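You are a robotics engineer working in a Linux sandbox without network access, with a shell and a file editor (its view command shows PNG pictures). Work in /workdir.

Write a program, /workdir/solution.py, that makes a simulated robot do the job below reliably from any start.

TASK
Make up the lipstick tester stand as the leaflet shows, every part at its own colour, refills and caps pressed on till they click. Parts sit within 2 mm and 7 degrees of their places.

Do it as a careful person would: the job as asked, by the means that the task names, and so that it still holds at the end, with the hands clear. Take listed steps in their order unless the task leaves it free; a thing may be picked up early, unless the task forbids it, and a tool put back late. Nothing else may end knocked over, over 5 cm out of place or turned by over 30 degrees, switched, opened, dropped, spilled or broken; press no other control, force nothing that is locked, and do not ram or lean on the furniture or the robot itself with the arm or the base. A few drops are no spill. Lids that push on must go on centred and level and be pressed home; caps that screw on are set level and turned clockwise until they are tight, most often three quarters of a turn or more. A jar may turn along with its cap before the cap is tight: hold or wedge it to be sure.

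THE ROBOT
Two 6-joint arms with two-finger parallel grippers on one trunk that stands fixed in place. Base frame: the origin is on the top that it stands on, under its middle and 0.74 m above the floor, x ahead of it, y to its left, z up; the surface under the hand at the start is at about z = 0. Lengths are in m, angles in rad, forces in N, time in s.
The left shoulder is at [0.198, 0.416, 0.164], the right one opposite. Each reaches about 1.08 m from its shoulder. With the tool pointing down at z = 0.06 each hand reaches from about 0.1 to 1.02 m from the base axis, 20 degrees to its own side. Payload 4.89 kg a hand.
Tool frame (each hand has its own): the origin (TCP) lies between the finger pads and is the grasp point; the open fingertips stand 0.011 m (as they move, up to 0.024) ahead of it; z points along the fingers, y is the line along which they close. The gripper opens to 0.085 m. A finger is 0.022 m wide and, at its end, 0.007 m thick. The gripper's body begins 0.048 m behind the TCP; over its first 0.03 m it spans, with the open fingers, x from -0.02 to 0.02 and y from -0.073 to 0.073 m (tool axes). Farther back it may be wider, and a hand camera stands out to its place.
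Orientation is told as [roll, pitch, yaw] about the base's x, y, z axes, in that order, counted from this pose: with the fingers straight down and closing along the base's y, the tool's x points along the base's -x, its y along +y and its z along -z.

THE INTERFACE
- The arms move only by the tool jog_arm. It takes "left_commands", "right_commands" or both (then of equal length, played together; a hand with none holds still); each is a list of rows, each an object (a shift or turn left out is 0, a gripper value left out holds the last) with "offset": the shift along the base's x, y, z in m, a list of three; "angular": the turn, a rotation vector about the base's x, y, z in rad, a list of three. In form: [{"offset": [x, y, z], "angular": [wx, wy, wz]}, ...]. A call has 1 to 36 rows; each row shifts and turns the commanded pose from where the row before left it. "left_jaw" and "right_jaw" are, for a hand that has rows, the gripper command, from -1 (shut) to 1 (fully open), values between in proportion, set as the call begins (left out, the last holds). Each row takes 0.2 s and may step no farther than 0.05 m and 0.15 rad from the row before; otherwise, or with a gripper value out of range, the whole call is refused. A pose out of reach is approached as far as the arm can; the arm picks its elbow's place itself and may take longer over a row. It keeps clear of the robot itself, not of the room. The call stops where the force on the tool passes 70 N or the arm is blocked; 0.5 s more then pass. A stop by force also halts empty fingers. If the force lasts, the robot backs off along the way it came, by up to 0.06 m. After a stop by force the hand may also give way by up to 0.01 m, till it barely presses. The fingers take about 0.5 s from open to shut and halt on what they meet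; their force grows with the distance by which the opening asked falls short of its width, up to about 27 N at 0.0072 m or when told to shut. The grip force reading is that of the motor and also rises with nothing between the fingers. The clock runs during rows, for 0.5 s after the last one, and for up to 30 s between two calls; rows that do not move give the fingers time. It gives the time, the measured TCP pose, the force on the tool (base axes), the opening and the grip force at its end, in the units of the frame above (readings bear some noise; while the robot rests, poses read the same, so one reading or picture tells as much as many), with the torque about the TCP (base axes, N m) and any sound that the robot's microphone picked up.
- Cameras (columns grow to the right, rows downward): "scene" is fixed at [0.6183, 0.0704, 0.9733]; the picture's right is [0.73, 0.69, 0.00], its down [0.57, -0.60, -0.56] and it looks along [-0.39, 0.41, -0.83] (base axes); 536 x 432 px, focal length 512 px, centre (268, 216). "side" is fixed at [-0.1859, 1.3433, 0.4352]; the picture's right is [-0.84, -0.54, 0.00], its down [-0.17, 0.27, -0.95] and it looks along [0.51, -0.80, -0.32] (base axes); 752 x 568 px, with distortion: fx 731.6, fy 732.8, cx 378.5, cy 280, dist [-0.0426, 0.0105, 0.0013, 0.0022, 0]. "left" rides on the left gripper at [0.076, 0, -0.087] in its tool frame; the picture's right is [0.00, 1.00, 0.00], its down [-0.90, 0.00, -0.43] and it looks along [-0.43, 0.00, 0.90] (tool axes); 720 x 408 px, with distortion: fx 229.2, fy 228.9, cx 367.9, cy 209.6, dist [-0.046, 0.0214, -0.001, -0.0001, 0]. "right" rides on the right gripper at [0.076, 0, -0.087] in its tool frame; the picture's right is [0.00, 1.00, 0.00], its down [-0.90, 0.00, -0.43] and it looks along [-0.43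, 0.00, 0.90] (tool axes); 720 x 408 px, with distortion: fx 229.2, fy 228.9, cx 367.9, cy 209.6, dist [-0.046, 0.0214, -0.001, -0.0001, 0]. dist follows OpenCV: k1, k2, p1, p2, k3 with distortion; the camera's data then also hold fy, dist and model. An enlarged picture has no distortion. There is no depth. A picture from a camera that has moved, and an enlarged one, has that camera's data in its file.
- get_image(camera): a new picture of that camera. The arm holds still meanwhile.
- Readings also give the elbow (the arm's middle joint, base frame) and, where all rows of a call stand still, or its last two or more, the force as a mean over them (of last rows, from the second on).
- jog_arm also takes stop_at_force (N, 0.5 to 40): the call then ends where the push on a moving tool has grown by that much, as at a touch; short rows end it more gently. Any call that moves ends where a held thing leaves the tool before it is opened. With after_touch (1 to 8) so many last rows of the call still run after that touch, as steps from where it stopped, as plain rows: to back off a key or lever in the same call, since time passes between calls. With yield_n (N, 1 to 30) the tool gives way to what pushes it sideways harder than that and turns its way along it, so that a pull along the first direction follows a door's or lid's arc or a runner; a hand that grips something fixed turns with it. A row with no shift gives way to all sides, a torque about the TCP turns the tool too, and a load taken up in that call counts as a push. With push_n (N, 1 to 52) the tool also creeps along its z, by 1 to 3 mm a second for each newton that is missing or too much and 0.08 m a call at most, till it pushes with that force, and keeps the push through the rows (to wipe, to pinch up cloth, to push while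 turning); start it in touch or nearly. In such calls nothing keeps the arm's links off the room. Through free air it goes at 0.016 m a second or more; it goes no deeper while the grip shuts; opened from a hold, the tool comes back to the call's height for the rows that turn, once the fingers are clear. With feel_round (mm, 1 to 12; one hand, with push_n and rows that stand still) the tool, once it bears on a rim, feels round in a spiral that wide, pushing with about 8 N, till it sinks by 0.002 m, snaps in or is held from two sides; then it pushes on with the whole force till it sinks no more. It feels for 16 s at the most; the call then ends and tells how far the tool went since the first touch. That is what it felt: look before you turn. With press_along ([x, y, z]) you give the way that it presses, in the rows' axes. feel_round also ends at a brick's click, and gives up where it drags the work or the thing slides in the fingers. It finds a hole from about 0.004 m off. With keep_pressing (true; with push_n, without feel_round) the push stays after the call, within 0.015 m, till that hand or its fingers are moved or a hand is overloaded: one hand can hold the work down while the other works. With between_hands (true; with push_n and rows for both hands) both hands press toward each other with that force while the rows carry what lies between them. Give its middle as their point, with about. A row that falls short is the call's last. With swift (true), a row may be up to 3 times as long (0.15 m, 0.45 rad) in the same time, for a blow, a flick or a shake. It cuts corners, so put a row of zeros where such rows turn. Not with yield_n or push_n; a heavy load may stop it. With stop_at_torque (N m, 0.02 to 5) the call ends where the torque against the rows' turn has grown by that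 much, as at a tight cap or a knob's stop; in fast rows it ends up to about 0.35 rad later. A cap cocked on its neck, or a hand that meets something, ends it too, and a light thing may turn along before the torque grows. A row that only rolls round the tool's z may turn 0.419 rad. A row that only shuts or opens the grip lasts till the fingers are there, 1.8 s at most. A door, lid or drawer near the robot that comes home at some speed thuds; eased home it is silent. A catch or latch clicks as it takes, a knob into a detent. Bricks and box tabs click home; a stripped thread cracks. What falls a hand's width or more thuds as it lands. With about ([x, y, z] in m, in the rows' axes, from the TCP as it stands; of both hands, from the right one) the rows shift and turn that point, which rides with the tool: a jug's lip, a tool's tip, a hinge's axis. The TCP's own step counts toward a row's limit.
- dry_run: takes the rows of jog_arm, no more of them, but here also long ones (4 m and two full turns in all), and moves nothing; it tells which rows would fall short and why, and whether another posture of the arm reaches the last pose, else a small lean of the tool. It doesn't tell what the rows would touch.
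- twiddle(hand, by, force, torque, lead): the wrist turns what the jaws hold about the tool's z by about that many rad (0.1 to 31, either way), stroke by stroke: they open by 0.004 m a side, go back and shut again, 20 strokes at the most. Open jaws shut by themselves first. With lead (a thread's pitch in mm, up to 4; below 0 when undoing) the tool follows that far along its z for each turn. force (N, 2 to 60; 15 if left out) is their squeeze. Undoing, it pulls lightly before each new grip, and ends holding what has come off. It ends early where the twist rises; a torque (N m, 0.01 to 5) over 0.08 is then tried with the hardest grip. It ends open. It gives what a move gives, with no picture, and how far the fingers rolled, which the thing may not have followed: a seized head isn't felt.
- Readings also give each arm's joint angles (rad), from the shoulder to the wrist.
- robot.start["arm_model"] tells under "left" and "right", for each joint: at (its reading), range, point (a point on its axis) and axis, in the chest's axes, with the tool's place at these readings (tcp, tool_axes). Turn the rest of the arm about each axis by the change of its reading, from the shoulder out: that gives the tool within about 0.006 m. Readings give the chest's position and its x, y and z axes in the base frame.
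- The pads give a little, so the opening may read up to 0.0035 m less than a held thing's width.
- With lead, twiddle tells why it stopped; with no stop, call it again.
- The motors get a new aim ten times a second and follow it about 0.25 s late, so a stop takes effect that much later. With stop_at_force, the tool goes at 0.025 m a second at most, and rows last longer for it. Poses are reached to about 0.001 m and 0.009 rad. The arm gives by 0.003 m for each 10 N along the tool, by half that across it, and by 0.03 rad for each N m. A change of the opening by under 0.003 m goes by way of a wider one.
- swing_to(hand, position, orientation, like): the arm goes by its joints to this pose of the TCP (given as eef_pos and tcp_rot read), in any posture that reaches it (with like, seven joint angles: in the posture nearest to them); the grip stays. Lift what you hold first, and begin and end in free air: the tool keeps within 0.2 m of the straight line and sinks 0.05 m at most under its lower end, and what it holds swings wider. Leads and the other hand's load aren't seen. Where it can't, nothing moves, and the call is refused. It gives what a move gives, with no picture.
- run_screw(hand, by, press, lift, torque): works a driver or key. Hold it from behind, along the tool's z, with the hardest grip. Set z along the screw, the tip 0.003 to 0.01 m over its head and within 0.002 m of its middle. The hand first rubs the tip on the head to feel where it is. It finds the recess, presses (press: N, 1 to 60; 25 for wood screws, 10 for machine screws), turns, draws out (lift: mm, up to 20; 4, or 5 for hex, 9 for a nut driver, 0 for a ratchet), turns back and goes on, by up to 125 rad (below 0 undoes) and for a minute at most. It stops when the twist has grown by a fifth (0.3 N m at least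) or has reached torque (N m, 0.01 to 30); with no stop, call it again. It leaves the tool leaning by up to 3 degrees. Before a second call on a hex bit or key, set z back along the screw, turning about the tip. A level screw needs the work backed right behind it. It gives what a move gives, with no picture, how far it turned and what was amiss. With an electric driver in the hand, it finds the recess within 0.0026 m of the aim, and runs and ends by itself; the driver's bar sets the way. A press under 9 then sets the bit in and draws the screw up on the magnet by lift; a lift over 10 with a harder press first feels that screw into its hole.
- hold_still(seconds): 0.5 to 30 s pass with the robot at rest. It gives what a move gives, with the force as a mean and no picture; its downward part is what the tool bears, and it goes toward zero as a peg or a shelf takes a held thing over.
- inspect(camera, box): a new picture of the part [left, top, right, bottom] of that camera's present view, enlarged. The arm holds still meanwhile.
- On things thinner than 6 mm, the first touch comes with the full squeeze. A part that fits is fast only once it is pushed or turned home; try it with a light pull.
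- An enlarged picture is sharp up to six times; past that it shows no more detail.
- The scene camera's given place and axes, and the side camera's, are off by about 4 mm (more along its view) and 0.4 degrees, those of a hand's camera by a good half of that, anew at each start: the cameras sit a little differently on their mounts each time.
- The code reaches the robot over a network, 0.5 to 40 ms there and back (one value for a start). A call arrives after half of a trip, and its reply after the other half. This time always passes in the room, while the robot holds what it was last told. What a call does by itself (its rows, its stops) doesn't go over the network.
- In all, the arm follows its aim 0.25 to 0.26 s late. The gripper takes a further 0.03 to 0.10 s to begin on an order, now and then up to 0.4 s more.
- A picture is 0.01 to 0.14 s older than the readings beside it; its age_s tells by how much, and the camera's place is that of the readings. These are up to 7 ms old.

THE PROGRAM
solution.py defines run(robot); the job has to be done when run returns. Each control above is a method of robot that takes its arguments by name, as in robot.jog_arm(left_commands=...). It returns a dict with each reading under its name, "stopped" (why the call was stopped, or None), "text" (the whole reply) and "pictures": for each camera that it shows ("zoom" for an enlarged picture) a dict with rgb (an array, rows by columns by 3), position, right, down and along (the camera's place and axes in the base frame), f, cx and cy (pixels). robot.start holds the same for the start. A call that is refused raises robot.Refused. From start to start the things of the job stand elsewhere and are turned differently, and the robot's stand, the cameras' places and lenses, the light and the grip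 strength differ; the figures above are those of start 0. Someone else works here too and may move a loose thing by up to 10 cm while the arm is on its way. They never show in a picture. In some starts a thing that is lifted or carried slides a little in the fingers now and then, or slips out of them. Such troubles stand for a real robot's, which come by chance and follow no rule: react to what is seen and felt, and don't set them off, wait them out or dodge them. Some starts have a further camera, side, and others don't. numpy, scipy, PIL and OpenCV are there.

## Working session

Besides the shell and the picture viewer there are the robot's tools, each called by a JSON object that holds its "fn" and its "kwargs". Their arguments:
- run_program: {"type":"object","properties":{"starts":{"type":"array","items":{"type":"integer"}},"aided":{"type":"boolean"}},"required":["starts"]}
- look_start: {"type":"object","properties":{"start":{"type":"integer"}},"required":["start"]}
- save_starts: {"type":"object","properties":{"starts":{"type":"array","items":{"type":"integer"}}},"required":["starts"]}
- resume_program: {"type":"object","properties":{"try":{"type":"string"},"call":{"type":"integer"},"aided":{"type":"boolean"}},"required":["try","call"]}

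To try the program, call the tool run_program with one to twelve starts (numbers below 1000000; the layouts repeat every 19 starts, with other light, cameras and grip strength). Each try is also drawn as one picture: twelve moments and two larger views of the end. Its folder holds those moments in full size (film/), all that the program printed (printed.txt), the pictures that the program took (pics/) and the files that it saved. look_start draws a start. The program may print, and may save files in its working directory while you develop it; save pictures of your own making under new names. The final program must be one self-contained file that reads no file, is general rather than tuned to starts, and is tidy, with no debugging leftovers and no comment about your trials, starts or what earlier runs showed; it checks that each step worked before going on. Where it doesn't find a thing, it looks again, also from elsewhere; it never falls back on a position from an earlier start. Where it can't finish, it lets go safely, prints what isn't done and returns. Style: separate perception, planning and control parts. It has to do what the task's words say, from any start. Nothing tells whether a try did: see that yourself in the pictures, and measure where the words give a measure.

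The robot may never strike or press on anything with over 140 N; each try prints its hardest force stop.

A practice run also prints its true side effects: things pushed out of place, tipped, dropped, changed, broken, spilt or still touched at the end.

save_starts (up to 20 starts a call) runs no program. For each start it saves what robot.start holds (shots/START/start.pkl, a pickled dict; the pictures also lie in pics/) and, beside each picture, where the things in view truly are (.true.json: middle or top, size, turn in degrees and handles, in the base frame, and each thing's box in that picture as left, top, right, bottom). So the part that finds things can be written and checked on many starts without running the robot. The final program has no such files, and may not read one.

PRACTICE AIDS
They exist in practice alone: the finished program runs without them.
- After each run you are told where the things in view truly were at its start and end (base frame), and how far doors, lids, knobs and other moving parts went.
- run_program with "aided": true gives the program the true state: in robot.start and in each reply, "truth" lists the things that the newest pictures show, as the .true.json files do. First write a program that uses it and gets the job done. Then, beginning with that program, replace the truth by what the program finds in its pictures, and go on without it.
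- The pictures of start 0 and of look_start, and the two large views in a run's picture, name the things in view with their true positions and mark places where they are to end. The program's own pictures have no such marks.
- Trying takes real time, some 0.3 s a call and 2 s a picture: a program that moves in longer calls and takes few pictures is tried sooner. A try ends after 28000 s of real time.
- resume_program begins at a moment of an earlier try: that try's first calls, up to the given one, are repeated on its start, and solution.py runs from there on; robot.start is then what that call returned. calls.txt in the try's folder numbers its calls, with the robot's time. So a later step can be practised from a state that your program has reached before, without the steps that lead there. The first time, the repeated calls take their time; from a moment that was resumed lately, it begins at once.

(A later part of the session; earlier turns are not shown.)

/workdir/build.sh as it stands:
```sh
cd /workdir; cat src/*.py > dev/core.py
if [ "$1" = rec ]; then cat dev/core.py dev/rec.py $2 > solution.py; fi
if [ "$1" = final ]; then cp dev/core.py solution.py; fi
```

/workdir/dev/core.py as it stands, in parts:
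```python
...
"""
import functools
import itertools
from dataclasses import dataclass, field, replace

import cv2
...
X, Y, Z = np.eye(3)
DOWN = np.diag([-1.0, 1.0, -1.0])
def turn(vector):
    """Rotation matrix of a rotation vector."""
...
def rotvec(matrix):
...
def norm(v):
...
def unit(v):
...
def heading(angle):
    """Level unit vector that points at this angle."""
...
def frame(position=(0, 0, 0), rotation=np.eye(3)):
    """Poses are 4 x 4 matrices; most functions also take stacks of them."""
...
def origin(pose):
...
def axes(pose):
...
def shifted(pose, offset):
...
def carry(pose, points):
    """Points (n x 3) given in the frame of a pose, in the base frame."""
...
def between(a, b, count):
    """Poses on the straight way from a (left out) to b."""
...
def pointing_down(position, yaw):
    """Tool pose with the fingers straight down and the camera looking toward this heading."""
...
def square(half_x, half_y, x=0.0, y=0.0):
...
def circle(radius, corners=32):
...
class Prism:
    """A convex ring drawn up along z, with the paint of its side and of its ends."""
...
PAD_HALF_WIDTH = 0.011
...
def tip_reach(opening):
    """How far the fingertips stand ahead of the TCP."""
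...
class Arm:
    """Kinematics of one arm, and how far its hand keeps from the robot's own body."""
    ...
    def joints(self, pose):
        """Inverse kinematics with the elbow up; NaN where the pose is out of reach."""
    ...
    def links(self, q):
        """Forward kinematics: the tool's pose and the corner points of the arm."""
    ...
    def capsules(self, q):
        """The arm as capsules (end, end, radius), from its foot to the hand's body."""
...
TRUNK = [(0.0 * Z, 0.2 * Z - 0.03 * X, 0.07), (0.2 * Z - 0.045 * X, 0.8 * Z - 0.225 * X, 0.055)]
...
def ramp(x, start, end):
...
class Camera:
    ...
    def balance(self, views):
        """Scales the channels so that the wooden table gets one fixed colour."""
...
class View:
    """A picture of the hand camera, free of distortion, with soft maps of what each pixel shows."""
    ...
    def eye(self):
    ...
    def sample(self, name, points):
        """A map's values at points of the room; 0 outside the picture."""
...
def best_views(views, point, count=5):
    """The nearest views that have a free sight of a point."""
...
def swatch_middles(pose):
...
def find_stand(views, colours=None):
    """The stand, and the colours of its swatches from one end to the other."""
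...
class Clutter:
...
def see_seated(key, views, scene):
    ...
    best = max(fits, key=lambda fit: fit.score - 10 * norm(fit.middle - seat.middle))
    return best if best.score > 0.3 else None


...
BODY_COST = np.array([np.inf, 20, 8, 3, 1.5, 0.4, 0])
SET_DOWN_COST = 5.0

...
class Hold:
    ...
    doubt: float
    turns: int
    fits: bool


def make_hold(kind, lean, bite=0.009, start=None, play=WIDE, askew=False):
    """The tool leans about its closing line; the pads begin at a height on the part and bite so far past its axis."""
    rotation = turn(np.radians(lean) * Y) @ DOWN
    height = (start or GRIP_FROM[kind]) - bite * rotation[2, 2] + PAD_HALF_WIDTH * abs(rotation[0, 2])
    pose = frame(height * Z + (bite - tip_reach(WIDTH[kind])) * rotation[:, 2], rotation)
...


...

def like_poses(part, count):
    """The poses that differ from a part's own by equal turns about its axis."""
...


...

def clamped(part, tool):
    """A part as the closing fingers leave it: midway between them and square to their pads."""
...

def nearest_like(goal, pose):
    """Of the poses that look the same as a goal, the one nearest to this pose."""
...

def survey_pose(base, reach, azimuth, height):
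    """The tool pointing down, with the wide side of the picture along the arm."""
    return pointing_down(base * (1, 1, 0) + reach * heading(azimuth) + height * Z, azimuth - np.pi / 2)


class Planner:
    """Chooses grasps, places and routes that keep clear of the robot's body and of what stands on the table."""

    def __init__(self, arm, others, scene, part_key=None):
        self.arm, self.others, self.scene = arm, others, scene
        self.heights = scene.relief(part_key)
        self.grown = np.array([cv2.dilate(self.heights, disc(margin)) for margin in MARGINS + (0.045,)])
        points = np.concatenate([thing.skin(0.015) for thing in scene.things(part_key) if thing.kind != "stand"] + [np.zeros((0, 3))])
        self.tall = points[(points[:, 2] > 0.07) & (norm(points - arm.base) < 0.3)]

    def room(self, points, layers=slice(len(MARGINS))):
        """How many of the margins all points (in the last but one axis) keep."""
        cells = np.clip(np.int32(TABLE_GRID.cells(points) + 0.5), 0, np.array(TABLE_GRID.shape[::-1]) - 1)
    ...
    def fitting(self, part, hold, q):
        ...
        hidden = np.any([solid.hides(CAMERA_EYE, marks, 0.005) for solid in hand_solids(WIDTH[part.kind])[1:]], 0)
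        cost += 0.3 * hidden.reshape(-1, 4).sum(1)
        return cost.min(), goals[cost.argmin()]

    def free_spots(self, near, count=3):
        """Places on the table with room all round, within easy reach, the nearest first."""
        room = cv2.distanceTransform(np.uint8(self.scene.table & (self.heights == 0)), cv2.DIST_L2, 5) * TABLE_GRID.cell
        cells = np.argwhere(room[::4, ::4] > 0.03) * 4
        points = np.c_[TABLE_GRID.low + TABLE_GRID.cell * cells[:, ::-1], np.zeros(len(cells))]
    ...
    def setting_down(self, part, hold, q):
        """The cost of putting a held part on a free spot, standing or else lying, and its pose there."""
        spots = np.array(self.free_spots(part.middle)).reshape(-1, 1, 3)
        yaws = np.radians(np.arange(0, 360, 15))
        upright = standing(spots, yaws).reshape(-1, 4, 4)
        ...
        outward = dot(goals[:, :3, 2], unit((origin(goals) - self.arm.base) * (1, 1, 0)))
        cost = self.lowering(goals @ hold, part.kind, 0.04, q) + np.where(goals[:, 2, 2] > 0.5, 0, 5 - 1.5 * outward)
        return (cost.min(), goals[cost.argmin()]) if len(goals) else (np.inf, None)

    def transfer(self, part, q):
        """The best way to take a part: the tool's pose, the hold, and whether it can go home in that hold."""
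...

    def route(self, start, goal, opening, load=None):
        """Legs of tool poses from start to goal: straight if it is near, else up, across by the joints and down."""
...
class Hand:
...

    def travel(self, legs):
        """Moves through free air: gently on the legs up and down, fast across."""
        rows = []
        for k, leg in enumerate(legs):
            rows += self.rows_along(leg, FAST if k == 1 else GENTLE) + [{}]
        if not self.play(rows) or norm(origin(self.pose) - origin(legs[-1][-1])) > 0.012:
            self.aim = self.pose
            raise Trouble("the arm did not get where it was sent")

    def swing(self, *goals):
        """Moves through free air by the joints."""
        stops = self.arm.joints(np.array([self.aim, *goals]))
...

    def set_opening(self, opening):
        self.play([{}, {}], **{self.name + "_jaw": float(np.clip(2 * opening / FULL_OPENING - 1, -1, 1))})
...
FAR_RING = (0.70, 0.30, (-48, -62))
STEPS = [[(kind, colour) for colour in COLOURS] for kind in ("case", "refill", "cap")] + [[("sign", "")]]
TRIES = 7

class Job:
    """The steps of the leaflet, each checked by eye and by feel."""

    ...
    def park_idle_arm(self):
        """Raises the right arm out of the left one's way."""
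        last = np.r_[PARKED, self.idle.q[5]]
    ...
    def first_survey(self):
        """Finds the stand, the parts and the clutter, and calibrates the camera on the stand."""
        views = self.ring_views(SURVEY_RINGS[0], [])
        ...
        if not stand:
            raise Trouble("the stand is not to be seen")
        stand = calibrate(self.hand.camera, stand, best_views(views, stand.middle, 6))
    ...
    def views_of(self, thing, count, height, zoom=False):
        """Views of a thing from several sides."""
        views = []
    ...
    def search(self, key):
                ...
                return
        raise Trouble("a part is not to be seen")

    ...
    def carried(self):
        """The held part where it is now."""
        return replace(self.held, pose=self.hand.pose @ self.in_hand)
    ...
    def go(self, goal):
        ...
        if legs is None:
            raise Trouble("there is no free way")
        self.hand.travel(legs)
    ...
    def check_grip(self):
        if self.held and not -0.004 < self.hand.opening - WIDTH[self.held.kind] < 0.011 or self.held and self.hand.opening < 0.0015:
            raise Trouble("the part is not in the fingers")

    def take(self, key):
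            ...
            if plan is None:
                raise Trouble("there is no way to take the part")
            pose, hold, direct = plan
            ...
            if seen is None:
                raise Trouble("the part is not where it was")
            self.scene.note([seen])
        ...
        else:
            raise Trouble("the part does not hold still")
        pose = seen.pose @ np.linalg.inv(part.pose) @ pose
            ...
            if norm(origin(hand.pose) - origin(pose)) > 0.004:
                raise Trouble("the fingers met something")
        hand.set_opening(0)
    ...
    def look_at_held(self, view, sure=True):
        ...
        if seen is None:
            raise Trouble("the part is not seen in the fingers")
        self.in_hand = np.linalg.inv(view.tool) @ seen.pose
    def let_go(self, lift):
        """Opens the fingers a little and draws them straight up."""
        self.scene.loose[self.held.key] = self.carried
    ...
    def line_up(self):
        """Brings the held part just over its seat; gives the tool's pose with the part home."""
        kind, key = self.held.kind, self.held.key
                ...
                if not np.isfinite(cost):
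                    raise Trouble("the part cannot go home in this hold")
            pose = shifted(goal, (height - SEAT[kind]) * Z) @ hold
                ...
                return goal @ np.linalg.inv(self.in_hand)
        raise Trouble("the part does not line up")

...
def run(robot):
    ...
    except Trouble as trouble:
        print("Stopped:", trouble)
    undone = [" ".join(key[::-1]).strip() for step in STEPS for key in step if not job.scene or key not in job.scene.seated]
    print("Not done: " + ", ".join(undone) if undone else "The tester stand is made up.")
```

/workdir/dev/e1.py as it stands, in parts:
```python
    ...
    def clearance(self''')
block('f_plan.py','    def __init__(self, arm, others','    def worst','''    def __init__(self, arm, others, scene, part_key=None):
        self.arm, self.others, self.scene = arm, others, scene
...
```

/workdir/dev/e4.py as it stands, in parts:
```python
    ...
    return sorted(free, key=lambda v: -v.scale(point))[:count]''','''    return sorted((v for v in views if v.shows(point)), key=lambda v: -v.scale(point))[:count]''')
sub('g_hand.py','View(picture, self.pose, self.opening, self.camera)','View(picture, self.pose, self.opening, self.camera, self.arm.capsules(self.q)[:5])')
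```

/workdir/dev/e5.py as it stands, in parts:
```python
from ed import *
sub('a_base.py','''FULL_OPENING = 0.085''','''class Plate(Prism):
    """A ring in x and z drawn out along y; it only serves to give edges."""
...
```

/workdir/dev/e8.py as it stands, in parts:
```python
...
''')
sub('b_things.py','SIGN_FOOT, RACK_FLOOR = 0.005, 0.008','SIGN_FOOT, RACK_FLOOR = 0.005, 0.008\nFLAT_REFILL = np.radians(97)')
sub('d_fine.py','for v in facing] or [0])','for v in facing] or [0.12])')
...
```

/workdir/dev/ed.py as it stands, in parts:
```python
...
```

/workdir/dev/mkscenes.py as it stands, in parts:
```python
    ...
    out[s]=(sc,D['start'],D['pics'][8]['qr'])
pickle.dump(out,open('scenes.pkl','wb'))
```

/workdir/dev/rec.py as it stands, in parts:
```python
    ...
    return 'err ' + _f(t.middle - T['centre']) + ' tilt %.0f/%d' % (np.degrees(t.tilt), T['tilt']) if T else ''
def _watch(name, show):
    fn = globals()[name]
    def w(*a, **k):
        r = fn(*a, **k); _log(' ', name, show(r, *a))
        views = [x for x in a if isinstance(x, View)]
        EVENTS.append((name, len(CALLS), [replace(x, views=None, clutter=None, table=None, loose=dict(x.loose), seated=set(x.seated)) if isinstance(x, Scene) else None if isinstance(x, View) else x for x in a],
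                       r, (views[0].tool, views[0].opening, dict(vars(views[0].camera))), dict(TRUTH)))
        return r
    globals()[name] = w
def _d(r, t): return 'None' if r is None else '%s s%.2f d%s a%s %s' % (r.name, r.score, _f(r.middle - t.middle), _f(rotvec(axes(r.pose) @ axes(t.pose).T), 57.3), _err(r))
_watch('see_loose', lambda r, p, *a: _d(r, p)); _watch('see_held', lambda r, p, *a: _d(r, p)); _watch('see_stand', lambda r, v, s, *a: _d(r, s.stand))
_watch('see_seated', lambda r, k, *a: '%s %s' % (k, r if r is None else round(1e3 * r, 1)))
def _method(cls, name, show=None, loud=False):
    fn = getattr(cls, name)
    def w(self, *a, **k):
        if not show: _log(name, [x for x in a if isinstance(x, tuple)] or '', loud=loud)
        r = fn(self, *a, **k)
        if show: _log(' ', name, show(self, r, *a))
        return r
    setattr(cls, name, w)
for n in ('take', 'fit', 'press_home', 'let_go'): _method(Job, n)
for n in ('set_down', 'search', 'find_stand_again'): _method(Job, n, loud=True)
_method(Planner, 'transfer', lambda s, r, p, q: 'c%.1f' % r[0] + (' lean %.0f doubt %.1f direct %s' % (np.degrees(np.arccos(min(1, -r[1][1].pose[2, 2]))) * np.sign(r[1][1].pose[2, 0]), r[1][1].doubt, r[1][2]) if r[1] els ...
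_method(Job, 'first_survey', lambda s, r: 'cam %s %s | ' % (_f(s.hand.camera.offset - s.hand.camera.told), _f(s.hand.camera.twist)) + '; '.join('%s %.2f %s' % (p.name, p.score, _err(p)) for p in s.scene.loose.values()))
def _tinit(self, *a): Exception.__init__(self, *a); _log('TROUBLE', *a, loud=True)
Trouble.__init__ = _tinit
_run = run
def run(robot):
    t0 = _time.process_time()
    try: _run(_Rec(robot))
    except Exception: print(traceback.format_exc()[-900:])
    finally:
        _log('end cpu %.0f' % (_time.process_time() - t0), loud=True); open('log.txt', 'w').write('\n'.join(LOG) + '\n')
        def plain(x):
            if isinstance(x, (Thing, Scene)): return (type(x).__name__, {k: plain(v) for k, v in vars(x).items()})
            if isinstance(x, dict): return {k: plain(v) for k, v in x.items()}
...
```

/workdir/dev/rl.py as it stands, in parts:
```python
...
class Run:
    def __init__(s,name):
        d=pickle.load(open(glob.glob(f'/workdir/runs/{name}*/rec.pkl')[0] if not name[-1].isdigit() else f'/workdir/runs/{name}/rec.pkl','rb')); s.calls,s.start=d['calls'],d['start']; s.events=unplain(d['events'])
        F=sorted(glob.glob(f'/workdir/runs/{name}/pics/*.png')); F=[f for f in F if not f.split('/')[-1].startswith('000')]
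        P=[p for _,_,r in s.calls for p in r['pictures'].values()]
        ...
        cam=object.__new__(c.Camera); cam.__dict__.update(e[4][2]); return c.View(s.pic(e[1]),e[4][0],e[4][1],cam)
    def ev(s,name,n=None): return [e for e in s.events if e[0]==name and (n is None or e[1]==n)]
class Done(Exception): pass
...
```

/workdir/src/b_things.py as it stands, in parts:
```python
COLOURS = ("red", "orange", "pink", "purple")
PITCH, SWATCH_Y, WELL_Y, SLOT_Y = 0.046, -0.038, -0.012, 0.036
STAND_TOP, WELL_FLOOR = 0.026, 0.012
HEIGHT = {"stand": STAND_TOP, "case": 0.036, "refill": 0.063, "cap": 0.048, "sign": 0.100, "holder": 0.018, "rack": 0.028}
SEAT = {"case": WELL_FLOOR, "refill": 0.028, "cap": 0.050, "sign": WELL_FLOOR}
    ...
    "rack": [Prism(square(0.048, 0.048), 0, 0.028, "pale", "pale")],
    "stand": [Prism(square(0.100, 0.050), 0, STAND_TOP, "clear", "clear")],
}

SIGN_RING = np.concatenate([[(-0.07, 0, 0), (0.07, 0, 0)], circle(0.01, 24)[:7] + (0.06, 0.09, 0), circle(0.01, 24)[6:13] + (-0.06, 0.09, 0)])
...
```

```bash
cd /workdir/dev; cat > e9.py <<'E'
from ed import *
sub('f_plan.py','SET_DOWN_COST = 5.0','SET_DOWN_COST, LAY_DOWN_COST = 5.0, 15.0')
block('f_plan.py','def make_hold','def like_poses','''def make_hold(part, lean, bite=0.009, start=None, play=WIDE, askew=False):
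    """The tool leans about its closing line; the pads begin at a height on the part and bite so far past its axis."""
    kind, rotation = part.kind, turn(np.radians(lean) * Y) @ DOWN
    height = (start or GRIP_FROM[kind]) - bite * rotation[2, 2] + PAD_HALF_WIDTH * abs(rotation[0, 2])
    pose = frame(height * Z + (bite - tip_reach(WIDTH[kind])) * rotation[:, 2], rotation)
    shallow = max(0.009 - bite - 0.008 * abs(rotation[2, 2]) * (abs(lean) > 42), 0)
    edge_on = kind == "sign" and lean > -5
    doubt = 200 * shallow + 20 * (0.009 - bite) + 200 * (WIDE - play) + 3 * askew + bool(start) + 2 * edge_on
    return Hold(pose, WIDTH[kind] * (1.4 if askew else 1) + play, doubt, 24 if askew else LIKE_TURNS[kind], lean,
                not start and not askew and -30 <= lean <= 76)


def usual_holds(part):
    leans = (0, 10, -10, 20, -20, 30, -30, 40) + (() if part.kind == "sign" else (50, 60, 68, 75, -45, -55))
    bites = (0.009,) if part.tilt < 0.3 else (0.009, 0.006, 0.004, 0.0025, 0.001)
    return [make_hold(part, lean, bite) for lean in leans for bite in bites]


def awkward_holds(part):
    """Holds for a part that is hard to get at; most are only good for moving it to a better place."""
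    if part.kind == "sign":
        return []
    if part.tilt < 0.3:
        return [make_hold(part, lean, bite, None, play, askew) for lean in (-45, -30, -15, 0, 15, 30, 40, 50, 60)
                for play in (WIDE, AJAR) for bite, askew in ((0.009, False), (0.005, False), (0.001, False), (0.009, True), (-0.004, False))
                if part.kind == "case" or (bite > 0.002 and not askew)]
    if part.tilt > np.pi - 0.3:
        return [make_hold(part, side * lean, 0.009, start, play) for side in (1, -1) for lean in range(104, 150, 8)
                for start in (0.002, 0.008) for play in (WIDE, AJAR)]
    return [make_hold(part, side * lean, bite, start, play) for side in (1, -1) for lean in range(44, 140, 8)
            for bite in (0.009, 0.006, 0.004, 0.0025, 0.001) for start in (None, 0.016, 0.010, 0.004) for play in (WIDE, AJAR)]


''')
sub('f_plan.py','''    turns: int
    fits: bool''','''    turns: int
    lean: float
    fits: bool''')
sub('f_plan.py','''    height = (start or GRIP_FROM[kind]) - bite * rotation[2, 2] + PAD''','''    height = (start or GRIP_FROM[kind]) + bite * abs(rotation[2, 2]) + PAD''')
block('f_plan.py','def clamped','def nearest_like','''def clamped(part, tool, opening):
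    """A part as the closing fingers leave it: midway between them and square to their pads, or a case by two corners."""
    inside = np.linalg.inv(tool) @ part.pose
    axis = unit(inside[:3, 2] * (1, 0, 1))
    squared = frame(carry(inside, HEIGHT[part.kind] / 2 * Z[None])[0] * (1, 0, 1) - HEIGHT[part.kind] / 2 * axis,
                    np.stack([np.cross(Y, axis), Y, axis], -1))
    askew = part.kind == "case" and opening > WIDTH["case"] + 0.005
    return replace(part, pose=tool @ squared @ standing(np.zeros(3), askew * np.pi / 4))


''')
sub('f_plan.py','''        cost += 0.3 * hidden.reshape(-1, 4).sum(1)
''','''        cost += 0.3 * hidden.reshape(-1, 4).sum(1) + 2 * ramp(hold[2, 2], -0.6, -0.25)
        cost += self.shoulder_cost(np.nan_to_num(self.arm.joints(goals @ hold)), self.scene.seat(*part.key).skin(0.015))
''')
sub('f_plan.py','np.where(goals[:, 2, 2] > 0.5, 0, 5 - 1.5 * outward)','np.where(goals[:, 2, 2] > 0.5, 0, LAY_DOWN_COST - 3 * outward)')
block('f_plan.py','    def transfer','    def route','''    def transfer(self, part, q, reluctance=0.0):
        """The best way to take a part: its cost, then the tool's pose, the hold and whether it can go home in that hold."""
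        least, best, detour = np.inf, None, None
        for holds in (usual_holds, awkward_holds):
            picks = self.picks(part, holds(part), q) if least > SET_DOWN_COST + 3 else []
            for cost, pose, hold in picks:
                if hold.fits and cost < least:
                    cost += self.fitting(part, hold.pose, self.arm.joints(pose))[0]
                    if cost < least:
                        least, best = cost, (pose, hold, True)
            if part.kind == "sign" or least < SET_DOWN_COST + 2:
                continue
            upright = replace(part, pose=np.eye(4))
            detour = detour or SET_DOWN_COST + reluctance + min(20, *(self.fitting(part, hold.pose, q)[0] for hold in usual_holds(upright)))
            for cost, pose, hold in list({pick[2].lean: pick for pick in picks[::-1]}.values()):
                if cost + detour < least:
                    cost += detour + self.setting_down(part, hold.pose, self.arm.joints(pose))[0]
                    if cost < least:
                        least, best = cost, (pose, hold, False)
        return least, best

    def climbs(self, pose, height, opening, load):
        """The best way from a pose up to where the hand and its load pass over everything, and its cost."""
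        points = np.concatenate(hand_skin(round(opening, 3)) + (() if load is None else (load,)))
        up = max(0.0, height - carry(pose, points)[:, 2].min())
        out = unit((origin(pose) - self.arm.base) * (1, 1, 0))
        ways = [between(pose, shifted(pose, up * Z + far * out), 8) for far in (0, 0.03, 0.06, 0.1, 0.15, -0.04, -0.08)]
        ways += [between(pose, backed(pose, far), 8) for far in (0.06, 0.12) if far * -pose[2, 2] >= up]
        costs = self.cost(np.concatenate(ways), opening, load).reshape(len(ways), 8)
        stuck = np.logical_and.accumulate(np.isinf(costs), 1) & (np.arange(8) < 5) & np.isfinite(self.arm.joints(np.array(ways))).all(-1)
        costs = np.where(stuck, 100, costs)[:, 1:].mean(1) + 2 * norm(origin(np.array(ways)[:, -1]) - origin(pose))
        return ways[costs.argmin()], costs.min()

''')
sub('f_plan.py','''    def free_spots(self, near, count=3):
        """Places on the table with room all round, within easy reach, the nearest first."""
        room = cv2.distanceTransform(np.uint8(self.scene.table & (self.heights == 0)), cv2.DIST_L2, 5) * TABLE_GRID.cell
''','''    def free_spots(self, near, count=3):
        """Places on the table with room all round, within easy reach, the nearest first."""
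        room = cv2.distanceTransform(np.uint8(self.scene.table & (self.heights == 0)), cv2.DIST_L2, 5) * TABLE_GRID.cell
''')
sub('f_plan.py','''        spots = np.array(self.free_spots(part.middle)).reshape(-1, 1, 3)
''','''        spots = np.array(self.free_spots(part.middle * (1, 1, 0))).reshape(-1, 1, 3)
''')
block('f_plan.py','def survey_pose','class Planner','''def survey_pose(base, reach, azimuth, height):
    """The tool pointing down, with the wide side of the picture along the arm."""
    return pointing_down(base * (1, 1, 0) + reach * heading(azimuth) + height * Z, azimuth - np.pi / 2)


def next_part(scene, base, setbacks):
    """The part to do next: of the first unfinished step, the one with the fewest setbacks and the nearest seat.

    A cap that will stand in the shoulder's way goes last in its step.
    """
    def rank(key):
        reach = norm((scene.seat(*key).middle - base)[:2])
        return setbacks[key] // 3, key[0] == "cap" and reach < 0.21, reach
    return next((min(set(step) - scene.seated, key=rank) for step in STEPS if not scene.seated.issuperset(step)), None)


''')
sub('b_things.py','''PITCH, SWATCH_Y''','''STEPS = [[(kind, colour) for colour in COLOURS] for kind in ("case", "refill", "cap")] + [[("sign", "")]]
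PITCH, SWATCH_Y''')
sub('a_base.py','import itertools\n','import itertools\nfrom collections import Counter\n')
E
python3 e9.py; cat > ../src/h_job.py <<'E'


SURVEY_RINGS = ((0.30, 0.24, np.linspace(110, -85, 8)), (0.48, 0.30, np.linspace(-72, 75, 7)))
FAR_RING = (0.70, 0.30, (-48, -62))
PRESSES = (5, 12, 17, 24)
MOST_SETBACKS = 9


class Job:
    """The steps of the leaflet, each checked by eye and by feel."""

    def __init__(self, robot):
        self.hand, self.idle = Hand(robot, "left"), Hand(robot, "right")
        self.scene, self.others = None, TRUNK
        self.held, self.in_hand = None, None
        self.lost, self.setbacks, self.doubts, self.moves = set(), Counter(), Counter(), Counter()

    # ----- Looking

    def park_idle_arm(self):
        """Raises the right arm out of the left one's way."""
        last = np.r_[PARKED, self.idle.q[5]]
        first = np.r_[self.idle.q[0], last[1:3], last[2] + 0.6, last[4:]]
        self.idle.swing(*self.idle.arm.links(np.array([first, last]))["pose"])
        self.others = TRUNK + self.idle.arm.capsules(self.idle.q)

    def ring_views(self, ring, earlier=()):
        """Views from a circle round the arm's base, as far as it lies over the table and can be reached."""
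        reach, height, azimuths = ring
        views = []
        for azimuth in np.radians(azimuths):
            pose = survey_pose(self.hand.arm.base, reach, azimuth, height)
            below = origin(pose) * (1, 1, 0) + circle(0.08, 12)
            if self.scene:
                if not self.scene.table[footprint(below)].any() or not self.try_to_go(pose):
                    continue
            elif not earlier or max(view.sample("table", below).mean() for view in earlier) > 0.2:
                self.hand.swing(pose)
            else:
                continue
            views.append(self.hand.view())
        return views

    def views_of(self, thing, count, height, zoom=False):
        """Views of a thing from several sides."""
        poses = self.planner().viewpoints(thing.middle, self.hand.opening, self.hand.q, count, height, self.load())
        return [self.hand.view(thing.corners if zoom else None) for pose in poses if self.try_to_go(pose)]

    def first_survey(self):
        """Finds the stand, the parts and the clutter, and calibrates the camera on the stand."""
        camera, base = self.hand.camera, self.hand.arm.base
        views = self.ring_views(SURVEY_RINGS[0])
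        camera.balance(views)
        views += self.ring_views(SURVEY_RINGS[1], views)
        stand, colours = find_stand(views)
        if not stand:
            views += self.ring_views(FAR_RING, views)
            stand, colours = find_stand(views)
        if not stand:
            raise Trouble("the stand is not to be seen")
        stand = calibrate(camera, stand, best_views(views, stand.middle, 6))
        self.scene = survey_scene(views, stand, colours, [base, self.idle.arm.base])
        places = [(part.middle - base)[:2] for part in self.scene.loose.values()]
        if len(places) < sum(map(len, STEPS)) or any(norm(place) > 0.56 and place[1] < 0 for place in places):
            views += self.ring_views(FAR_RING)
            self.scene = survey_scene(views, stand, colours, [base, self.idle.arm.base])
        close = self.views_of(stand, 3, 0.17, zoom=True)
        if all(see_stand(view, self.scene) for view in close):
            self.scene.stand = calibrate(camera, stand, close + best_views(views, stand.middle, 3))
        else:
            self.find_stand_again()

    def find_stand_again(self):
        """Looks down on the stand; tells whether it has moved."""
        last = self.scene.stand
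        for count in (1, 3):
            stand = locate_stand(self.views_of(last, count, 0.24), self.scene)
            if stand:
                self.scene.stand = stand
                self.scene.stand = see_stand(self.hand.view(stand.corners), self.scene, self.held and self.carried) or stand
                return norm(stand.corners - last.corners).max() > 0.003
        raise Trouble("the stand is not to be seen")

    def search(self, key):
        """Looks for a part: first round where it was, then all over the table."""
        scene, last = self.scene, self.scene.loose.get(key)
        for everywhere in (False, True) if last else (True,):
            views = sum(map(self.ring_views, (*SURVEY_RINGS, FAR_RING)), []) if everywhere else self.views_of(last, 4, 0.2)
            if len(views) < 2:
                continue
            scene.stand = locate_stand(views, scene) or scene.stand
            found = [find_sign(views)] if key[0] == "sign" else find_parts(views, scene)
            found = [part for part in found if part and part.score > (0.5 if part.key != key else 0.25 if everywhere else 0.35)]
            scene.note(found)
            if any(part.key == key for part in found):
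                return
            if last and norm(last.middle - scene.seat(*key).middle) < 0.15 or everywhere:
                seated = see_seated(key, self.stand_views(), scene)
                if seated and seated.score > 0.45:
                    return scene.note([seated])
        raise Trouble("a part is not to be seen")

    def stand_views(self):
        """Close views of the stand and of all that is in it."""
        views = self.views_of(replace(self.scene.stand, kind="display"), 3, 0.19, zoom=True)
        seen = [see_stand(view, self.scene) for view in views]
        if not views or not all(seen):
            self.find_stand_again()
            return self.views_of(replace(self.scene.stand, kind="display"), 3, 0.19, zoom=True)
        self.scene.stand = fit_edges(self.scene.stand, views, "xyw", self.scene.fixtures()[1:])
        return views

    def review(self):
        """Looks whether all that was seated is still home; what is not has to be done again."""
        views, good = self.stand_views(), True
        for key in self.scene.topmost():
            seen = see_seated(key, views, self.scene)
            if not is_home(seen, self.scene) and self.doubts[key, "review"] < 2:
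                self.doubts[key, "review"] += 1
                self.scene.loose[key] = seen or self.scene.seat(*key)
                self.scene.seated.remove(key)
                self.lost |= set() if seen else {key}
                good = False
        return good

    # ----- Moving

    def planner(self, key=None):
        return Planner(self.hand.arm, self.others, self.scene, key or (self.held.key if self.held else None))

    @property
    def carried(self):
        """The held part where it is now."""
        return replace(self.held, pose=self.hand.pose @ self.in_hand)

    def load(self):
        return load_points(self.carried, self.hand.pose) if self.held else None

    def try_to_go(self, goal):
        """Travels to a tool pose, if there is a free way."""
        legs = self.planner().route(self.hand.aim, goal, self.hand.opening, self.load())
        if legs:
            arrived = self.hand.travel(legs)
            self.check_grip()
            if not arrived:
                raise Trouble("the arm did not get where it was sent")
        return bool(legs)

    def go(self, goal):
        if not self.try_to_go(goal):
            raise Trouble("there is no free way")

    def check_grip(self):
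        """Notes where a part left the fingers, if it has."""
        if self.held and not max(WIDTH[self.held.kind] - 0.0045, 0.0015) < self.hand.opening < WIDTH[self.held.kind] + 0.011:
            part, self.held = self.carried, None
            self.scene.loose[part.key] = replace(part, pose=shifted(part.pose, -part.corners[:, 2].min() * Z))
            raise Trouble("the part is not in the fingers")

    def doubt(self, part, why):
        """Gives up an attempt over a doubtful picture; after two of them, a part that searches keep finding is trusted."""
        self.doubts[part.key, why] += 1
        if self.doubts[part.key, why] <= 2 or part.score < 0.45:
            self.scene.rejected += [part] * (part.score < 0.45)
            raise Trouble(why)
        return part

    # ----- Handling

    def approach(self, key):
        """Brings the open fingers before a loose part; gives the part, the tool's pose for the grip, and the plan's last word."""
        hand, part = self.hand, self.scene.loose[key]
        for _ in range(4):
            planner = self.planner(key)
            plan = planner.pressing(part, hand.q) if self.scene.over_seat(part) else planner.transfer(part, hand.q, 8.0 * self.moves[key])[1]
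            if plan is None:
                raise Trouble("there is no way to take the part")
            pose, hold, direct = plan
            if abs(hand.opening - hold.opening) > 0.002:
                hand.set_opening(hold.opening)
            self.go(backed(pose, HOVER))
            if self.scene.over_seat(part):
                return part, pose, direct
            seen = see_loose(part, hand.view(None if key[0] == "sign" else part.corners), self.scene)
            seen = seen or self.doubt(part, "the part is not where it was")
            self.scene.note([replace(seen, score=part.score)])
            if norm(seen.middle - part.middle) < 0.005 and norm(rotvec(axes(seen.pose) @ axes(part.pose).T)) < 0.15:
                return self.scene.loose[key], seen.pose @ np.linalg.inv(part.pose) @ pose, direct
            part = self.scene.loose[key]
        raise Trouble("the part does not hold still")

    def grip(self, part, pose):
        """Closes the fingers on a part and sees how it sits in them; backs off if anything is amiss."""
        hand, opening = self.hand, self.hand.opening
        hand.shift_to(backed(pose, HOVER - 0.01), SLOW)
        try:
            if not hand.shift_to(backed(pose, 0.008), SLOW, stop_at_force=4) or not hand.shift_to(pose, 2 * CREEP, stop_at_force=4):
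                if norm(origin(hand.pose) - origin(pose)) > 0.004:
                    raise Trouble("the fingers met something")
            hand.set_opening(0)
            if not max(WIDTH[part.kind] - 0.0045, 0.0015) < hand.opening < WIDTH[part.kind] + 0.011:
                raise Trouble("the fingers did not close on the part")
            part = clamped(part, hand.pose, hand.opening)
            self.held = see_gripped(part, hand.view(part.corners)) or self.doubt(part, "the part is not seen in the fingers")
            self.in_hand = np.linalg.inv(hand.pose) @ self.held.pose
        except Trouble:
            hand.set_opening(opening)
            hand.shift_to(backed(pose, HOVER), SLOW)
            raise

    def look_at_held(self, view):
        seen = see_held(self.carried, view) or self.carried
        self.in_hand = np.linalg.inv(view.tool) @ seen.pose

    def let_go(self, lift):
        """Opens the fingers a little and draws them straight up."""
        self.scene.loose[self.held.key] = self.carried
        self.hand.set_opening(max(self.hand.opening, WIDTH[self.held.kind]) + AJAR)
        self.held = None
        self.hand.shift_to(shifted(self.hand.aim, 0.015 * Z), SLOW)
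        self.hand.shift_to(shifted(self.hand.aim, (lift - 0.015) * Z), GENTLE)

    def set_down(self):
        """Stands or lays the held part on a free spot of the table, or else puts it back where it was."""
        goal = self.held.pose
        if self.held.kind != "sign":
            cost, spot = self.planner().setting_down(self.carried, np.linalg.inv(self.in_hand), self.hand.q)
            goal = spot if np.isfinite(cost) else goal
        self.moves[self.held.key] += 1
        self.go(shifted(goal, 0.04 * Z) @ np.linalg.inv(self.in_hand))
        self.look_at_held(self.hand.view(self.carried.corners))
        pose, part = goal @ np.linalg.inv(self.in_hand), replace(self.held, pose=goal)
        if self.hand.shift_to(shifted(pose, 0.008 * Z), SLOW, stop_at_force=3):
            self.hand.shift_to(shifted(pose, -0.004 * Z), CREEP, stop_at_force=2)
        self.let_go(0.04)
        self.scene.note([part])

    def line_up(self):
        """Brings the held part just over its seat; gives the tool's pose with the part home."""
        hand, kind, key = self.hand, self.held.kind, self.held.key
        goal, stand_checked = None, False
        for _ in range(8):
            hold = np.linalg.inv(self.in_hand)
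            if goal is None:
                (cost, goal), height = self.planner().fitting(self.held, hold, hand.q), SAFE_HEIGHT
                if not np.isfinite(cost):
                    raise Trouble("the part cannot go home in this hold")
            pose = shifted(goal, (height - SEAT[kind]) * Z) @ hold
            if height == SAFE_HEIGHT:
                self.go(pose)
            else:
                hand.shift_to(frame(origin(pose) * (1, 1, 0) + origin(hand.aim)[2] * Z, axes(pose)), SLOW)
                hand.shift_to(pose, SLOW, stop_at_force=4)
                self.check_grip()
            view = hand.view(np.concatenate([self.carried.corners, swatch_middles(self.scene.stand.pose)]))
            self.look_at_held(view)
            stand = see_stand(view, self.scene, self.carried)
            if not stand_checked and (stand is None or stand is self.scene.stand and height == SAFE_HEIGHT):
                stand_checked, goal = not self.find_stand_again(), None
                continue
            self.scene.stand = stand or self.scene.stand
            goal = nearest_like(self.scene.seat(*key), self.carried.pose)
            change = np.linalg.inv(pose) @ shifted(goal, (height - SEAT[kind]) * Z) @ np.linalg.inv(self.in_hand)
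            if norm(origin(change)) > 0.006 or norm(rotvec(axes(change))) > 0.08:
                goal = None
            elif height == SAFE_HEIGHT:
                height = MOUTH[kind] + 0.008
            else:
                hand.shift_to(shifted(goal, (MOUTH[kind] + 0.003 - SEAT[kind]) * Z) @ np.linalg.inv(self.in_hand), 2 * CREEP)
                return goal @ np.linalg.inv(self.in_hand)
        raise Trouble("the part does not line up")

    def press_home(self, home):
        """Lowers the held part into its seat and presses until it is home or clicks; tells whether it did."""
        hand, snaps, felt_round = self.hand, self.held.kind in ("refill", "cap"), False
        hand.clicked, presses = False, list(PRESSES)
        while presses:
            touched = not hand.shift_to(shifted(home, -0.008 * Z), CREEP, stop_at_force=presses.pop(0))
            self.check_grip()
            short = origin(hand.pose)[2] - origin(home)[2]
            if not touched or hand.clicked and snaps or short < 0.003 and not snaps:
                return touched or hand.clicked
            if short > 0.008:
                if felt_round:
                    return False
                felt_round = True
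                hand.feel_round()
                self.check_grip()
                home = frame(origin(hand.pose) * (1, 1, 0) + origin(home)[2] * Z, axes(home))
                presses = list(PRESSES)
            elif not snaps and len(presses) < len(PRESSES) - 1:
                return True
        return True

    def release(self):
        """Lets go of a part in its seat, and sees that it is home."""
        key, scene = self.held.key, self.scene
        self.let_go(0.05 if key[0] in ("cap", "sign") else SAFE_HEIGHT - SEAT[key[0]] - 0.03)
        view = self.hand.view(np.concatenate([scene.seat(*key).corners, swatch_middles(scene.stand.pose)]))
        scene.stand = see_stand(view, scene, scene.seat(*key)) or scene.stand
        seen = see_seated(key, [view], scene)
        if not is_home(seen, scene):
            seen = see_seated(key, self.stand_views(), scene)
        if not is_home(seen, scene) and self.doubts[key, "release"] < 2:
            self.doubts[key, "release"] += 1
            if seen is None:
                raise Trouble("the part is not in its seat")
            return scene.note([seen])
        scene.seated.add(key)
        del scene.loose[key]

    def bring_home(self, key):
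        """One attempt: takes a part, and either presses it home or puts it where it can be taken better."""
        hand = self.hand
        if key in self.lost or key not in self.scene.loose:
            self.search(key)
            self.lost.discard(key)
        part, pose, direct = self.approach(key)
        self.grip(part, pose)
        if self.scene.over_seat(part):
            self.press_home(shifted(hand.aim, (SEAT[key[0]] - origin(part.pose)[2]) * Z))
            return self.release()
        hand.shift_to(shifted(hand.aim, rise(part) * Z), SLOW)
        self.check_grip()
        if not direct:
            return self.set_down()
        for _ in range(2):
            if self.press_home(self.line_up()):
                return self.release()
            hand.shift_to(shifted(hand.aim, (MOUTH[key[0]] + 0.02 - origin(self.carried.pose)[2]) * Z), SLOW)
            self.check_grip()
        self.set_down()
        self.review()
        raise Trouble("the part does not go in")

    def empty_hand(self):
        """After a trouble: puts down what the fingers still hold."""
        for _ in range(2):
            with contextlib.suppress(Trouble):
                if self.held:
                    self.set_down()
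        if self.held:
            self.hand.shift_to(shifted(self.hand.aim, -self.carried.corners[:, 2].min() * Z), SLOW, stop_at_force=3)
            self.let_go(0.06)

    def work(self):
        self.park_idle_arm()
        self.first_survey()
        while True:
            key = next_part(self.scene, self.hand.arm.base, self.setbacks)
            if key is None and self.review() or self.setbacks[key] + self.moves[key] // 2 >= MOST_SETBACKS:
                return
            try:
                if key:
                    self.bring_home(key)
            except Trouble:
                self.setbacks[key] += 1
                self.lost.add(key)
                self.empty_hand()


def run(robot):
    job = Job(robot)
    try:
        job.work()
    except Trouble as trouble:
        print("Stopped:", trouble)
    undone = [" ".join(key[::-1]).strip() for step in STEPS for key in step if not job.scene or key not in job.scene.seated]
    print("Not done: " + ", ".join(undone) if undone else "The tester stand is made up.")
E
cat > e10.py <<'E'
from ed import *
sub('a_base.py','import functools\n','import contextlib\nimport functools\n')
sub('b_things.py','''    "stand": [Prism(square(0.100, 0.050), 0, STAND_TOP, "clear", "clear")],
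''','''    "stand": [Prism(square(0.100, 0.050), 0, STAND_TOP, "clear", "clear")],
    "display": [Prism(square(0.100, 0.050), 0, 0.1)],
''')
sub('b_things.py','"rack": 0.028}','"rack": 0.028, "display": 0.1}')
block('g_hand.py','    def travel','    def swing','''    def travel(self, legs):
        """Moves through free air, gently on the legs up and down and fast across; tells whether it arrived."""
        rows = []
        for k, leg in enumerate(legs):
            rows += self.rows_along(leg, FAST if k == 1 else GENTLE) + [{}]
        if self.play(rows) and norm(origin(self.pose) - origin(legs[-1][-1])) < 0.012:
            return True
        self.aim = self.pose
        return False

''')
sub('g_hand.py','''    def set_opening''','''    def feel_round(self):
        """With the held part bearing on a rim, feels round for the hole."""
        self.play([{}] * 3, push_n=8, feel_round=5, press_along=[0, 0, -1])
        self.aim = self.pose

    def set_opening''')
sub('f_plan.py','''    def free_spots''','''    def pressing(self, part, q):
        """The best way to grip a part that stands in its seat, in the form that transfer gives."""
        picks = self.picks(part, [make_hold(part, lean, play=AJAR) for lean in (0, 15, -15, 30, -30, 45)], q)
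        return (*picks[0][1:], True) if picks else None

    def free_spots''')
s=open('/workdir/src/e_map.py').read()
open('/workdir/src/e_map.py','w').write(s+'''

def is_home(part, scene):
    return bool(part) and abs(part.middle - scene.seat(*part.key).middle).max() < 0.003
''')
E
python3 e10.py; cd ..; sh build.sh; cd dev; python3 -c "import core"; cat > h3.py <<'E'
# see_seated on recorded pictures: the part just seated, and parts that are not there
from rl import *
from core import *
import glob
res={}
for f in sorted(glob.glob('/workdir/runs/01[12]_*/rec.pkl')):
    name=f.split('/')[-2]; R=Run(name)
    for e in R.ev('see_seated'):
        key,_,sc=e[2]; v=R.view(e); seat=sc.seat(*key); T=e[5][tname(seat)]; home=norm(T['centre']-seat.middle)<.004
        sc.seated.discard(key); r=see_seated(key,[v],sc)
        res.setdefault((key[0],home),[]).append((r.score if r else 0,1e3*abs(r.middle-seat.middle).max() if r else 99))
        if home and not is_home(r,sc): print(name,e[1],key,res[key[0],home][-1])
        sc.seated.add(key); nxt={'case':'refill','refill':'cap'}.get(key[0])
        for k in [(nxt,key[1])]*bool(nxt)+[(key[0],c_) for c_ in COLOURS if (key[0],c_) not in sc.seated and key[0]!='sign'][:1]+[('sign','')]*(key[0]=='cap'):
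            r=see_seated(k,[v],sc); res.setdefault((k[0],False),[]).append((r.score if r else 0,1e3*abs(r.middle-sc.seat(*k).middle).max() if r else 99))
for k,a in sorted(res.items()):
    a=np.array(a); print(k,len(a),'score',np.percentile(a[:,0],[0,10,50,90,100]).round(2),'off',np.percentile(a[:,1],[0,10,50,90,100]).round(1))
E
OMP_NUM_THREADS=1 python3 h3.py
```

```text
('cap', False) 53 score [0.   0.   0.   0.35 0.9 ] off [ 0.3  1.6 99.  99.  99. ]
('cap', np.True_) 27 score [0.71 0.79 0.84 0.87 0.9 ] off [0.2 0.3 0.6 1.6 1.9]
('case', False) 26 score [0.   0.   0.   0.31 0.42] off [ 0.3  7.6 99.  99.  99. ]
('case', np.True_) 33 score [0.58 0.77 0.93 0.96 0.96] off [0.2 0.3 0.5 1.2 2. ]
('refill', False) 58 score [0.   0.   0.   0.39 0.75] off [ 0.1  1.6 99.  99.  99. ]
('refill', np.True_) 30 score [0.7  0.73 0.83 0.9  0.91] off [0.2 0.3 0.7 1.  2.6]
('sign', False) 28 score [0.   0.   0.   0.45 0.91] off [ 1.7 15.4 99.  99.  99. ]
('sign', np.True_) 3 score [0.94 0.94 0.94 0.97 0.98] off [0.6 0.7 1.1 1.5 1.5]
```

```bash
cd /workdir/dev; python3 - <<'E'
from ed import *
sub('e_map.py','return best if best.score > 0.3 else None','return best if best.score > 0.5 else None')
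sub('h_job.py','if seated and seated.score > 0.45:','if seated:')
E
cd ..; sh build.sh; cd dev; cat > pl1.py <<'E'
from lib import *
from core import *
import time,resource
S=pickle.load(open('scenes.pkl','rb'))
for s in map(int,sys.argv[1:]):
    sc,start,_=S[s]; arm,rarm=Arm('left',start),Arm('right',start); others=TRUNK+rarm.capsules(np.array([0.5,0,1.05,2.62,np.pi/2,0.6]))
    cur=pointing_down(np.array([.36,.42,.24]),0.); t0=time.time(); o=[]; worst=0
    while (k:=next_part(sc,arm.base,Counter())):
          kind=k[0]
          for rep in range(4):
            p=sc.loose[k]; P=Planner(arm,others,sc,k); q=arm.joints(cur); t1=time.time(); c,b=P.transfer(p,q,8*rep); w=WIDTH[kind]; worst=max(worst,time.time()-t1)
            if b is None: o.append(f'{p.name}:NONE r={norm((p.middle-arm.base)[:2]):.3f}'); break
            pose,H,direct=b; hold=H.pose; lean=H.lean
            r1=Planner(arm,others,sc).route(cur,backed(pose,HOVER),H.opening)
            load=load_points(p,pose)
            if direct: c2,g=P.fitting(p,hold,q); top=shifted(g@hold,(SAFE_HEIGHT-SEAT[kind])*Z)
            else: c2,g=P.setting_down(p,hold,q); top=shifted(g@hold,.04*Z)
            r2=P.route(shifted(pose,rise(p)*Z),top,w,load); cur=top
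            if c>5 or r1 is None or r2 is None or rep or kind=='sign': o.append('%s c%.1f/%.1f l%.0f d%.1f%s%s%s'%(p.name,c,c2,lean,H.doubt,'' if direct else ' STAND' if g[2,2]>.5 else ' LAY',' R1' if r1 is None else '',' R2' if r2 is None else ''))
            if direct: break
            sc.loose[k]=replace(p,pose=g)
          sc.loose.pop(k); sc.seated.add(k)
    P=Planner(arm,others,sc); vs=P.viewpoints(sc.stand.middle+.04*Z,.03,arm.joints(cur),3,.19); ok=sum(P.route(cur,v,.03) is not None for v in vs)
    print(s,'%.0f/%.0fs'%(time.time()-t0,worst),'v%d'%ok,'; '.join(o),flush=True)
print(resource.getrusage(0).ru_maxrss//1024,'MB')
E
export OMP_NUM_THREADS=1; python3 mkscenes.py > /dev/null; python3 pl1.py 0 1 2 3 4 5 6 7 8 9 > a.txt 2>&1 & python3 pl1.py 10 11 12 13 14 15 16 17 18 > b.txt 2>&1; wait; cat a.txt b.txt | cut -c1-420
```

```text
0 4/0s v3 orange refill c6.1/3.4 l68 d1.2; sign c1.0/0.4 l-10 d0.0
1 6/0s v3 orange case c15.3/1.6 l50 d3.6; sign c1.1/0.8 l-10 d0.0
2 4/0s v3 sign c1.1/0.4 l-10 d0.0
3 4/0s v3 sign c1.1/0.4 l-10 d0.0
4 5/0s v3 pink case c5.1/2.2 l50 d0.7; sign c1.0/0.4 l-10 d0.0
5 4/0s v3 sign c0.9/0.4 l-10 d0.0
6 7/2s v3 orange refill c17.0/1.5 l68 d3.6 STAND; orange refill c0.7/0.5 l0 d0.0; sign c1.5/0.8 l-10 d0.0
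7 5/0s v3 orange case c10.8/0.6 l-15 d3.0 STAND; orange case c1.4/1.1 l-10 d0.0; sign c1.0/0.4 l-10 d0.0
8 6/2s v3 orange refill c15.1/2.9 l68 d2.2 STAND; orange refill c1.0/0.8 l0 d0.0; sign c0.9/0.4 l-10 d0.0
9 5/0s v3 sign c0.9/0.4 l-10 d0.0
150 MB
10 5/0s v3 orange refill c7.4/4.5 l75 d1.0; sign c1.1/0.4 l-10 d0.0
11 4/0s v3 sign c1.1/0.4 l-10 d0.0
12 8/3s v3 purple refill c11.4/1.7 l68 d1.8 STAND; purple refill c0.8/0.4 l10 d0.0; sign c1.0/0.7 l-10 d0.0
13 5/0s v3 purple case c7.9/1.3 l50 d2.5; sign c1.1/0.4 l-10 d0.0
14 4/0s v3 sign c0.9/0.4 l-10 d0.0
15 4/0s v3 sign c1.2/0.4 l-10 d0.0
16 4/0s v3 sign c1.0/0.4 l-10 d0.0
17 4/0s v3 sign c1.1/0.4 l-10 d0.0
18 5/0s v3 orange refill c6.1/2.9 l60 d1.0; sign c1.0/0.4 l-10 d0.0
151 MB
```

```bash
cd /workdir/dev; python3 - <<'E'
s=open('rec.py').read()
a=s.index('def _watch'); b=s.index('def _tinit')
s=s[:a]+'''def _watch(name, show):
    fn = globals()[name]
    def w(*a, **k):
        r = fn(*a, **k); _log(' ', name, show(r, *a))
        views = [x for y in a for x in (y if isinstance(y, list) else [y]) if isinstance(x, View)]
        if views:
            EVENTS.append((name, len(CALLS), [replace(x, clutter=None, table=None, loose=dict(x.loose), seated=set(x.seated)) if isinstance(x, Scene) else None if isinstance(x, (View, list)) else x for x in a],
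                       r, (views[0].tool, views[0].opening, dict(vars(views[0].camera))), dict(TRUTH), [(v.call, v.tool, v.opening) for v in views]))
        return r
    globals()[name] = w
_vinit = View.__init__
def _vi(self, *a): _vinit(self, *a); self.call = len(CALLS)
View.__init__ = _vi
def _d(r, t): return 'None' if r is None else '%s s%.2f d%s a%s %s' % (r.name, r.score, _f(r.middle - t.middle), _f(rotvec(axes(r.pose) @ axes(t.pose).T), 57.3), _err(r))
for n in ('see_loose', 'see_held', 'see_gripped'): _watch(n, lambda r, p, *a: _d(r, p))
_watch('see_stand', lambda r, v, s, *a: 'same' if r is s.stand else _d(r, s.stand)); _watch('locate_stand', lambda r, v, s: _d(r, s.stand))
_watch('see_seated', lambda r, k, v, s: '%d %s' % (len(v), _d(r, s.seat(*k))))
_ps = lambda ps: '; '.join('%s %.2f %s' % (p.name, p.score, _err(p) or _f(p.middle, 1, 3) + ' t%.0f' % np.degrees(p.tilt)) for p in ps if p)
_watch('find_parts', lambda r, *a: _ps(r)); _watch('find_sign', lambda r, *a: _ps([r]))
def _method(cls, name, show=None, loud=False):
    fn = getattr(cls, name)
    def w(self, *a, **k):
        if not show: _log(name, [x for x in a if isinstance(x, tuple)] or '', loud=loud)
        r = fn(self, *a, **k)
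        if show: _log(' ', name, show(self, r, *a))
        return r
    setattr(cls, name, w)
for n in ('bring_home', 'line_up', 'press_home', 'release', 'review', 'stand_views', 'find_stand_again', 'set_down', 'search'): _method(Job, n)
_method(Hand, 'feel_round', loud=True)
_method(Planner, 'transfer', lambda s, r, p, *a: 'c%.1f' % r[0] + (' lean %.0f doubt %.1f direct %s' % (r[1][1].lean, r[1][1].doubt, r[1][2]) if r[1] else ''))
def _surveyed(s, r):
    import zlib; pickle.dump(zlib.compress(pickle.dumps((s.scene.clutter, s.scene.table))), open('maps.pkl', 'wb'))
    return 'cam %s %s' % (_f(s.hand.camera.offset - s.hand.camera.told), _f(s.hand.camera.twist))
_method(Job, 'first_survey', _surveyed)
'''+s[b:]
s=s.replace("_log('end cpu %.0f' % (_time.process_time() - t0), loud=True)","import resource; _log('end cpu %.0f rss %d' % (_time.process_time() - t0, resource.getrusage(0).ru_maxrss // 1024), loud=True)")
s=s.replace("def _tinit(self, *a): Exception.__init__(self, *a); _log('TROUBLE', *a, loud=True)","def _tinit(self, *a): Exception.__init__(self, *a); _log('TROUBLE', *a, loud=sum('TROUBLE' in l for l in LOG) < 5)")
open('rec.py','w').write(s)
s=open('rl.py').read()
s=s.replace("    def ev(s,","    def views(s,e):\n        cam=object.__new__(c.Camera); cam.__dict__.update(e[4][2]); arm=c.Arm('left',s.start); return [c.View(s.pic(n),t,o,cam,arm.capsules(arm.joints(t))[:5]) for n,t,o in e[6]]\n    def scene(s,e):\n        import zlib; sc=[x for x in e[2] if isinstance(x,c.Scene)][0]; sc.clutter,sc.table=pickle.loads(zlib.decompress(pickle.load(open(f'/workdir/runs/{s.name}/maps.pkl','rb')))); return sc\n    def ev(s,").replace("    def __init__(s,name):\n","    def __init__(s,name):\n        s.name=name\n")
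open('rl.py','w').write(s)
E
cd ..; sh build.sh rec; python3 -c "import solution"; python3 -m pyflakes dev/core.py 2>&1 | head
```

```text
python3.13: No module named pyflakes
```

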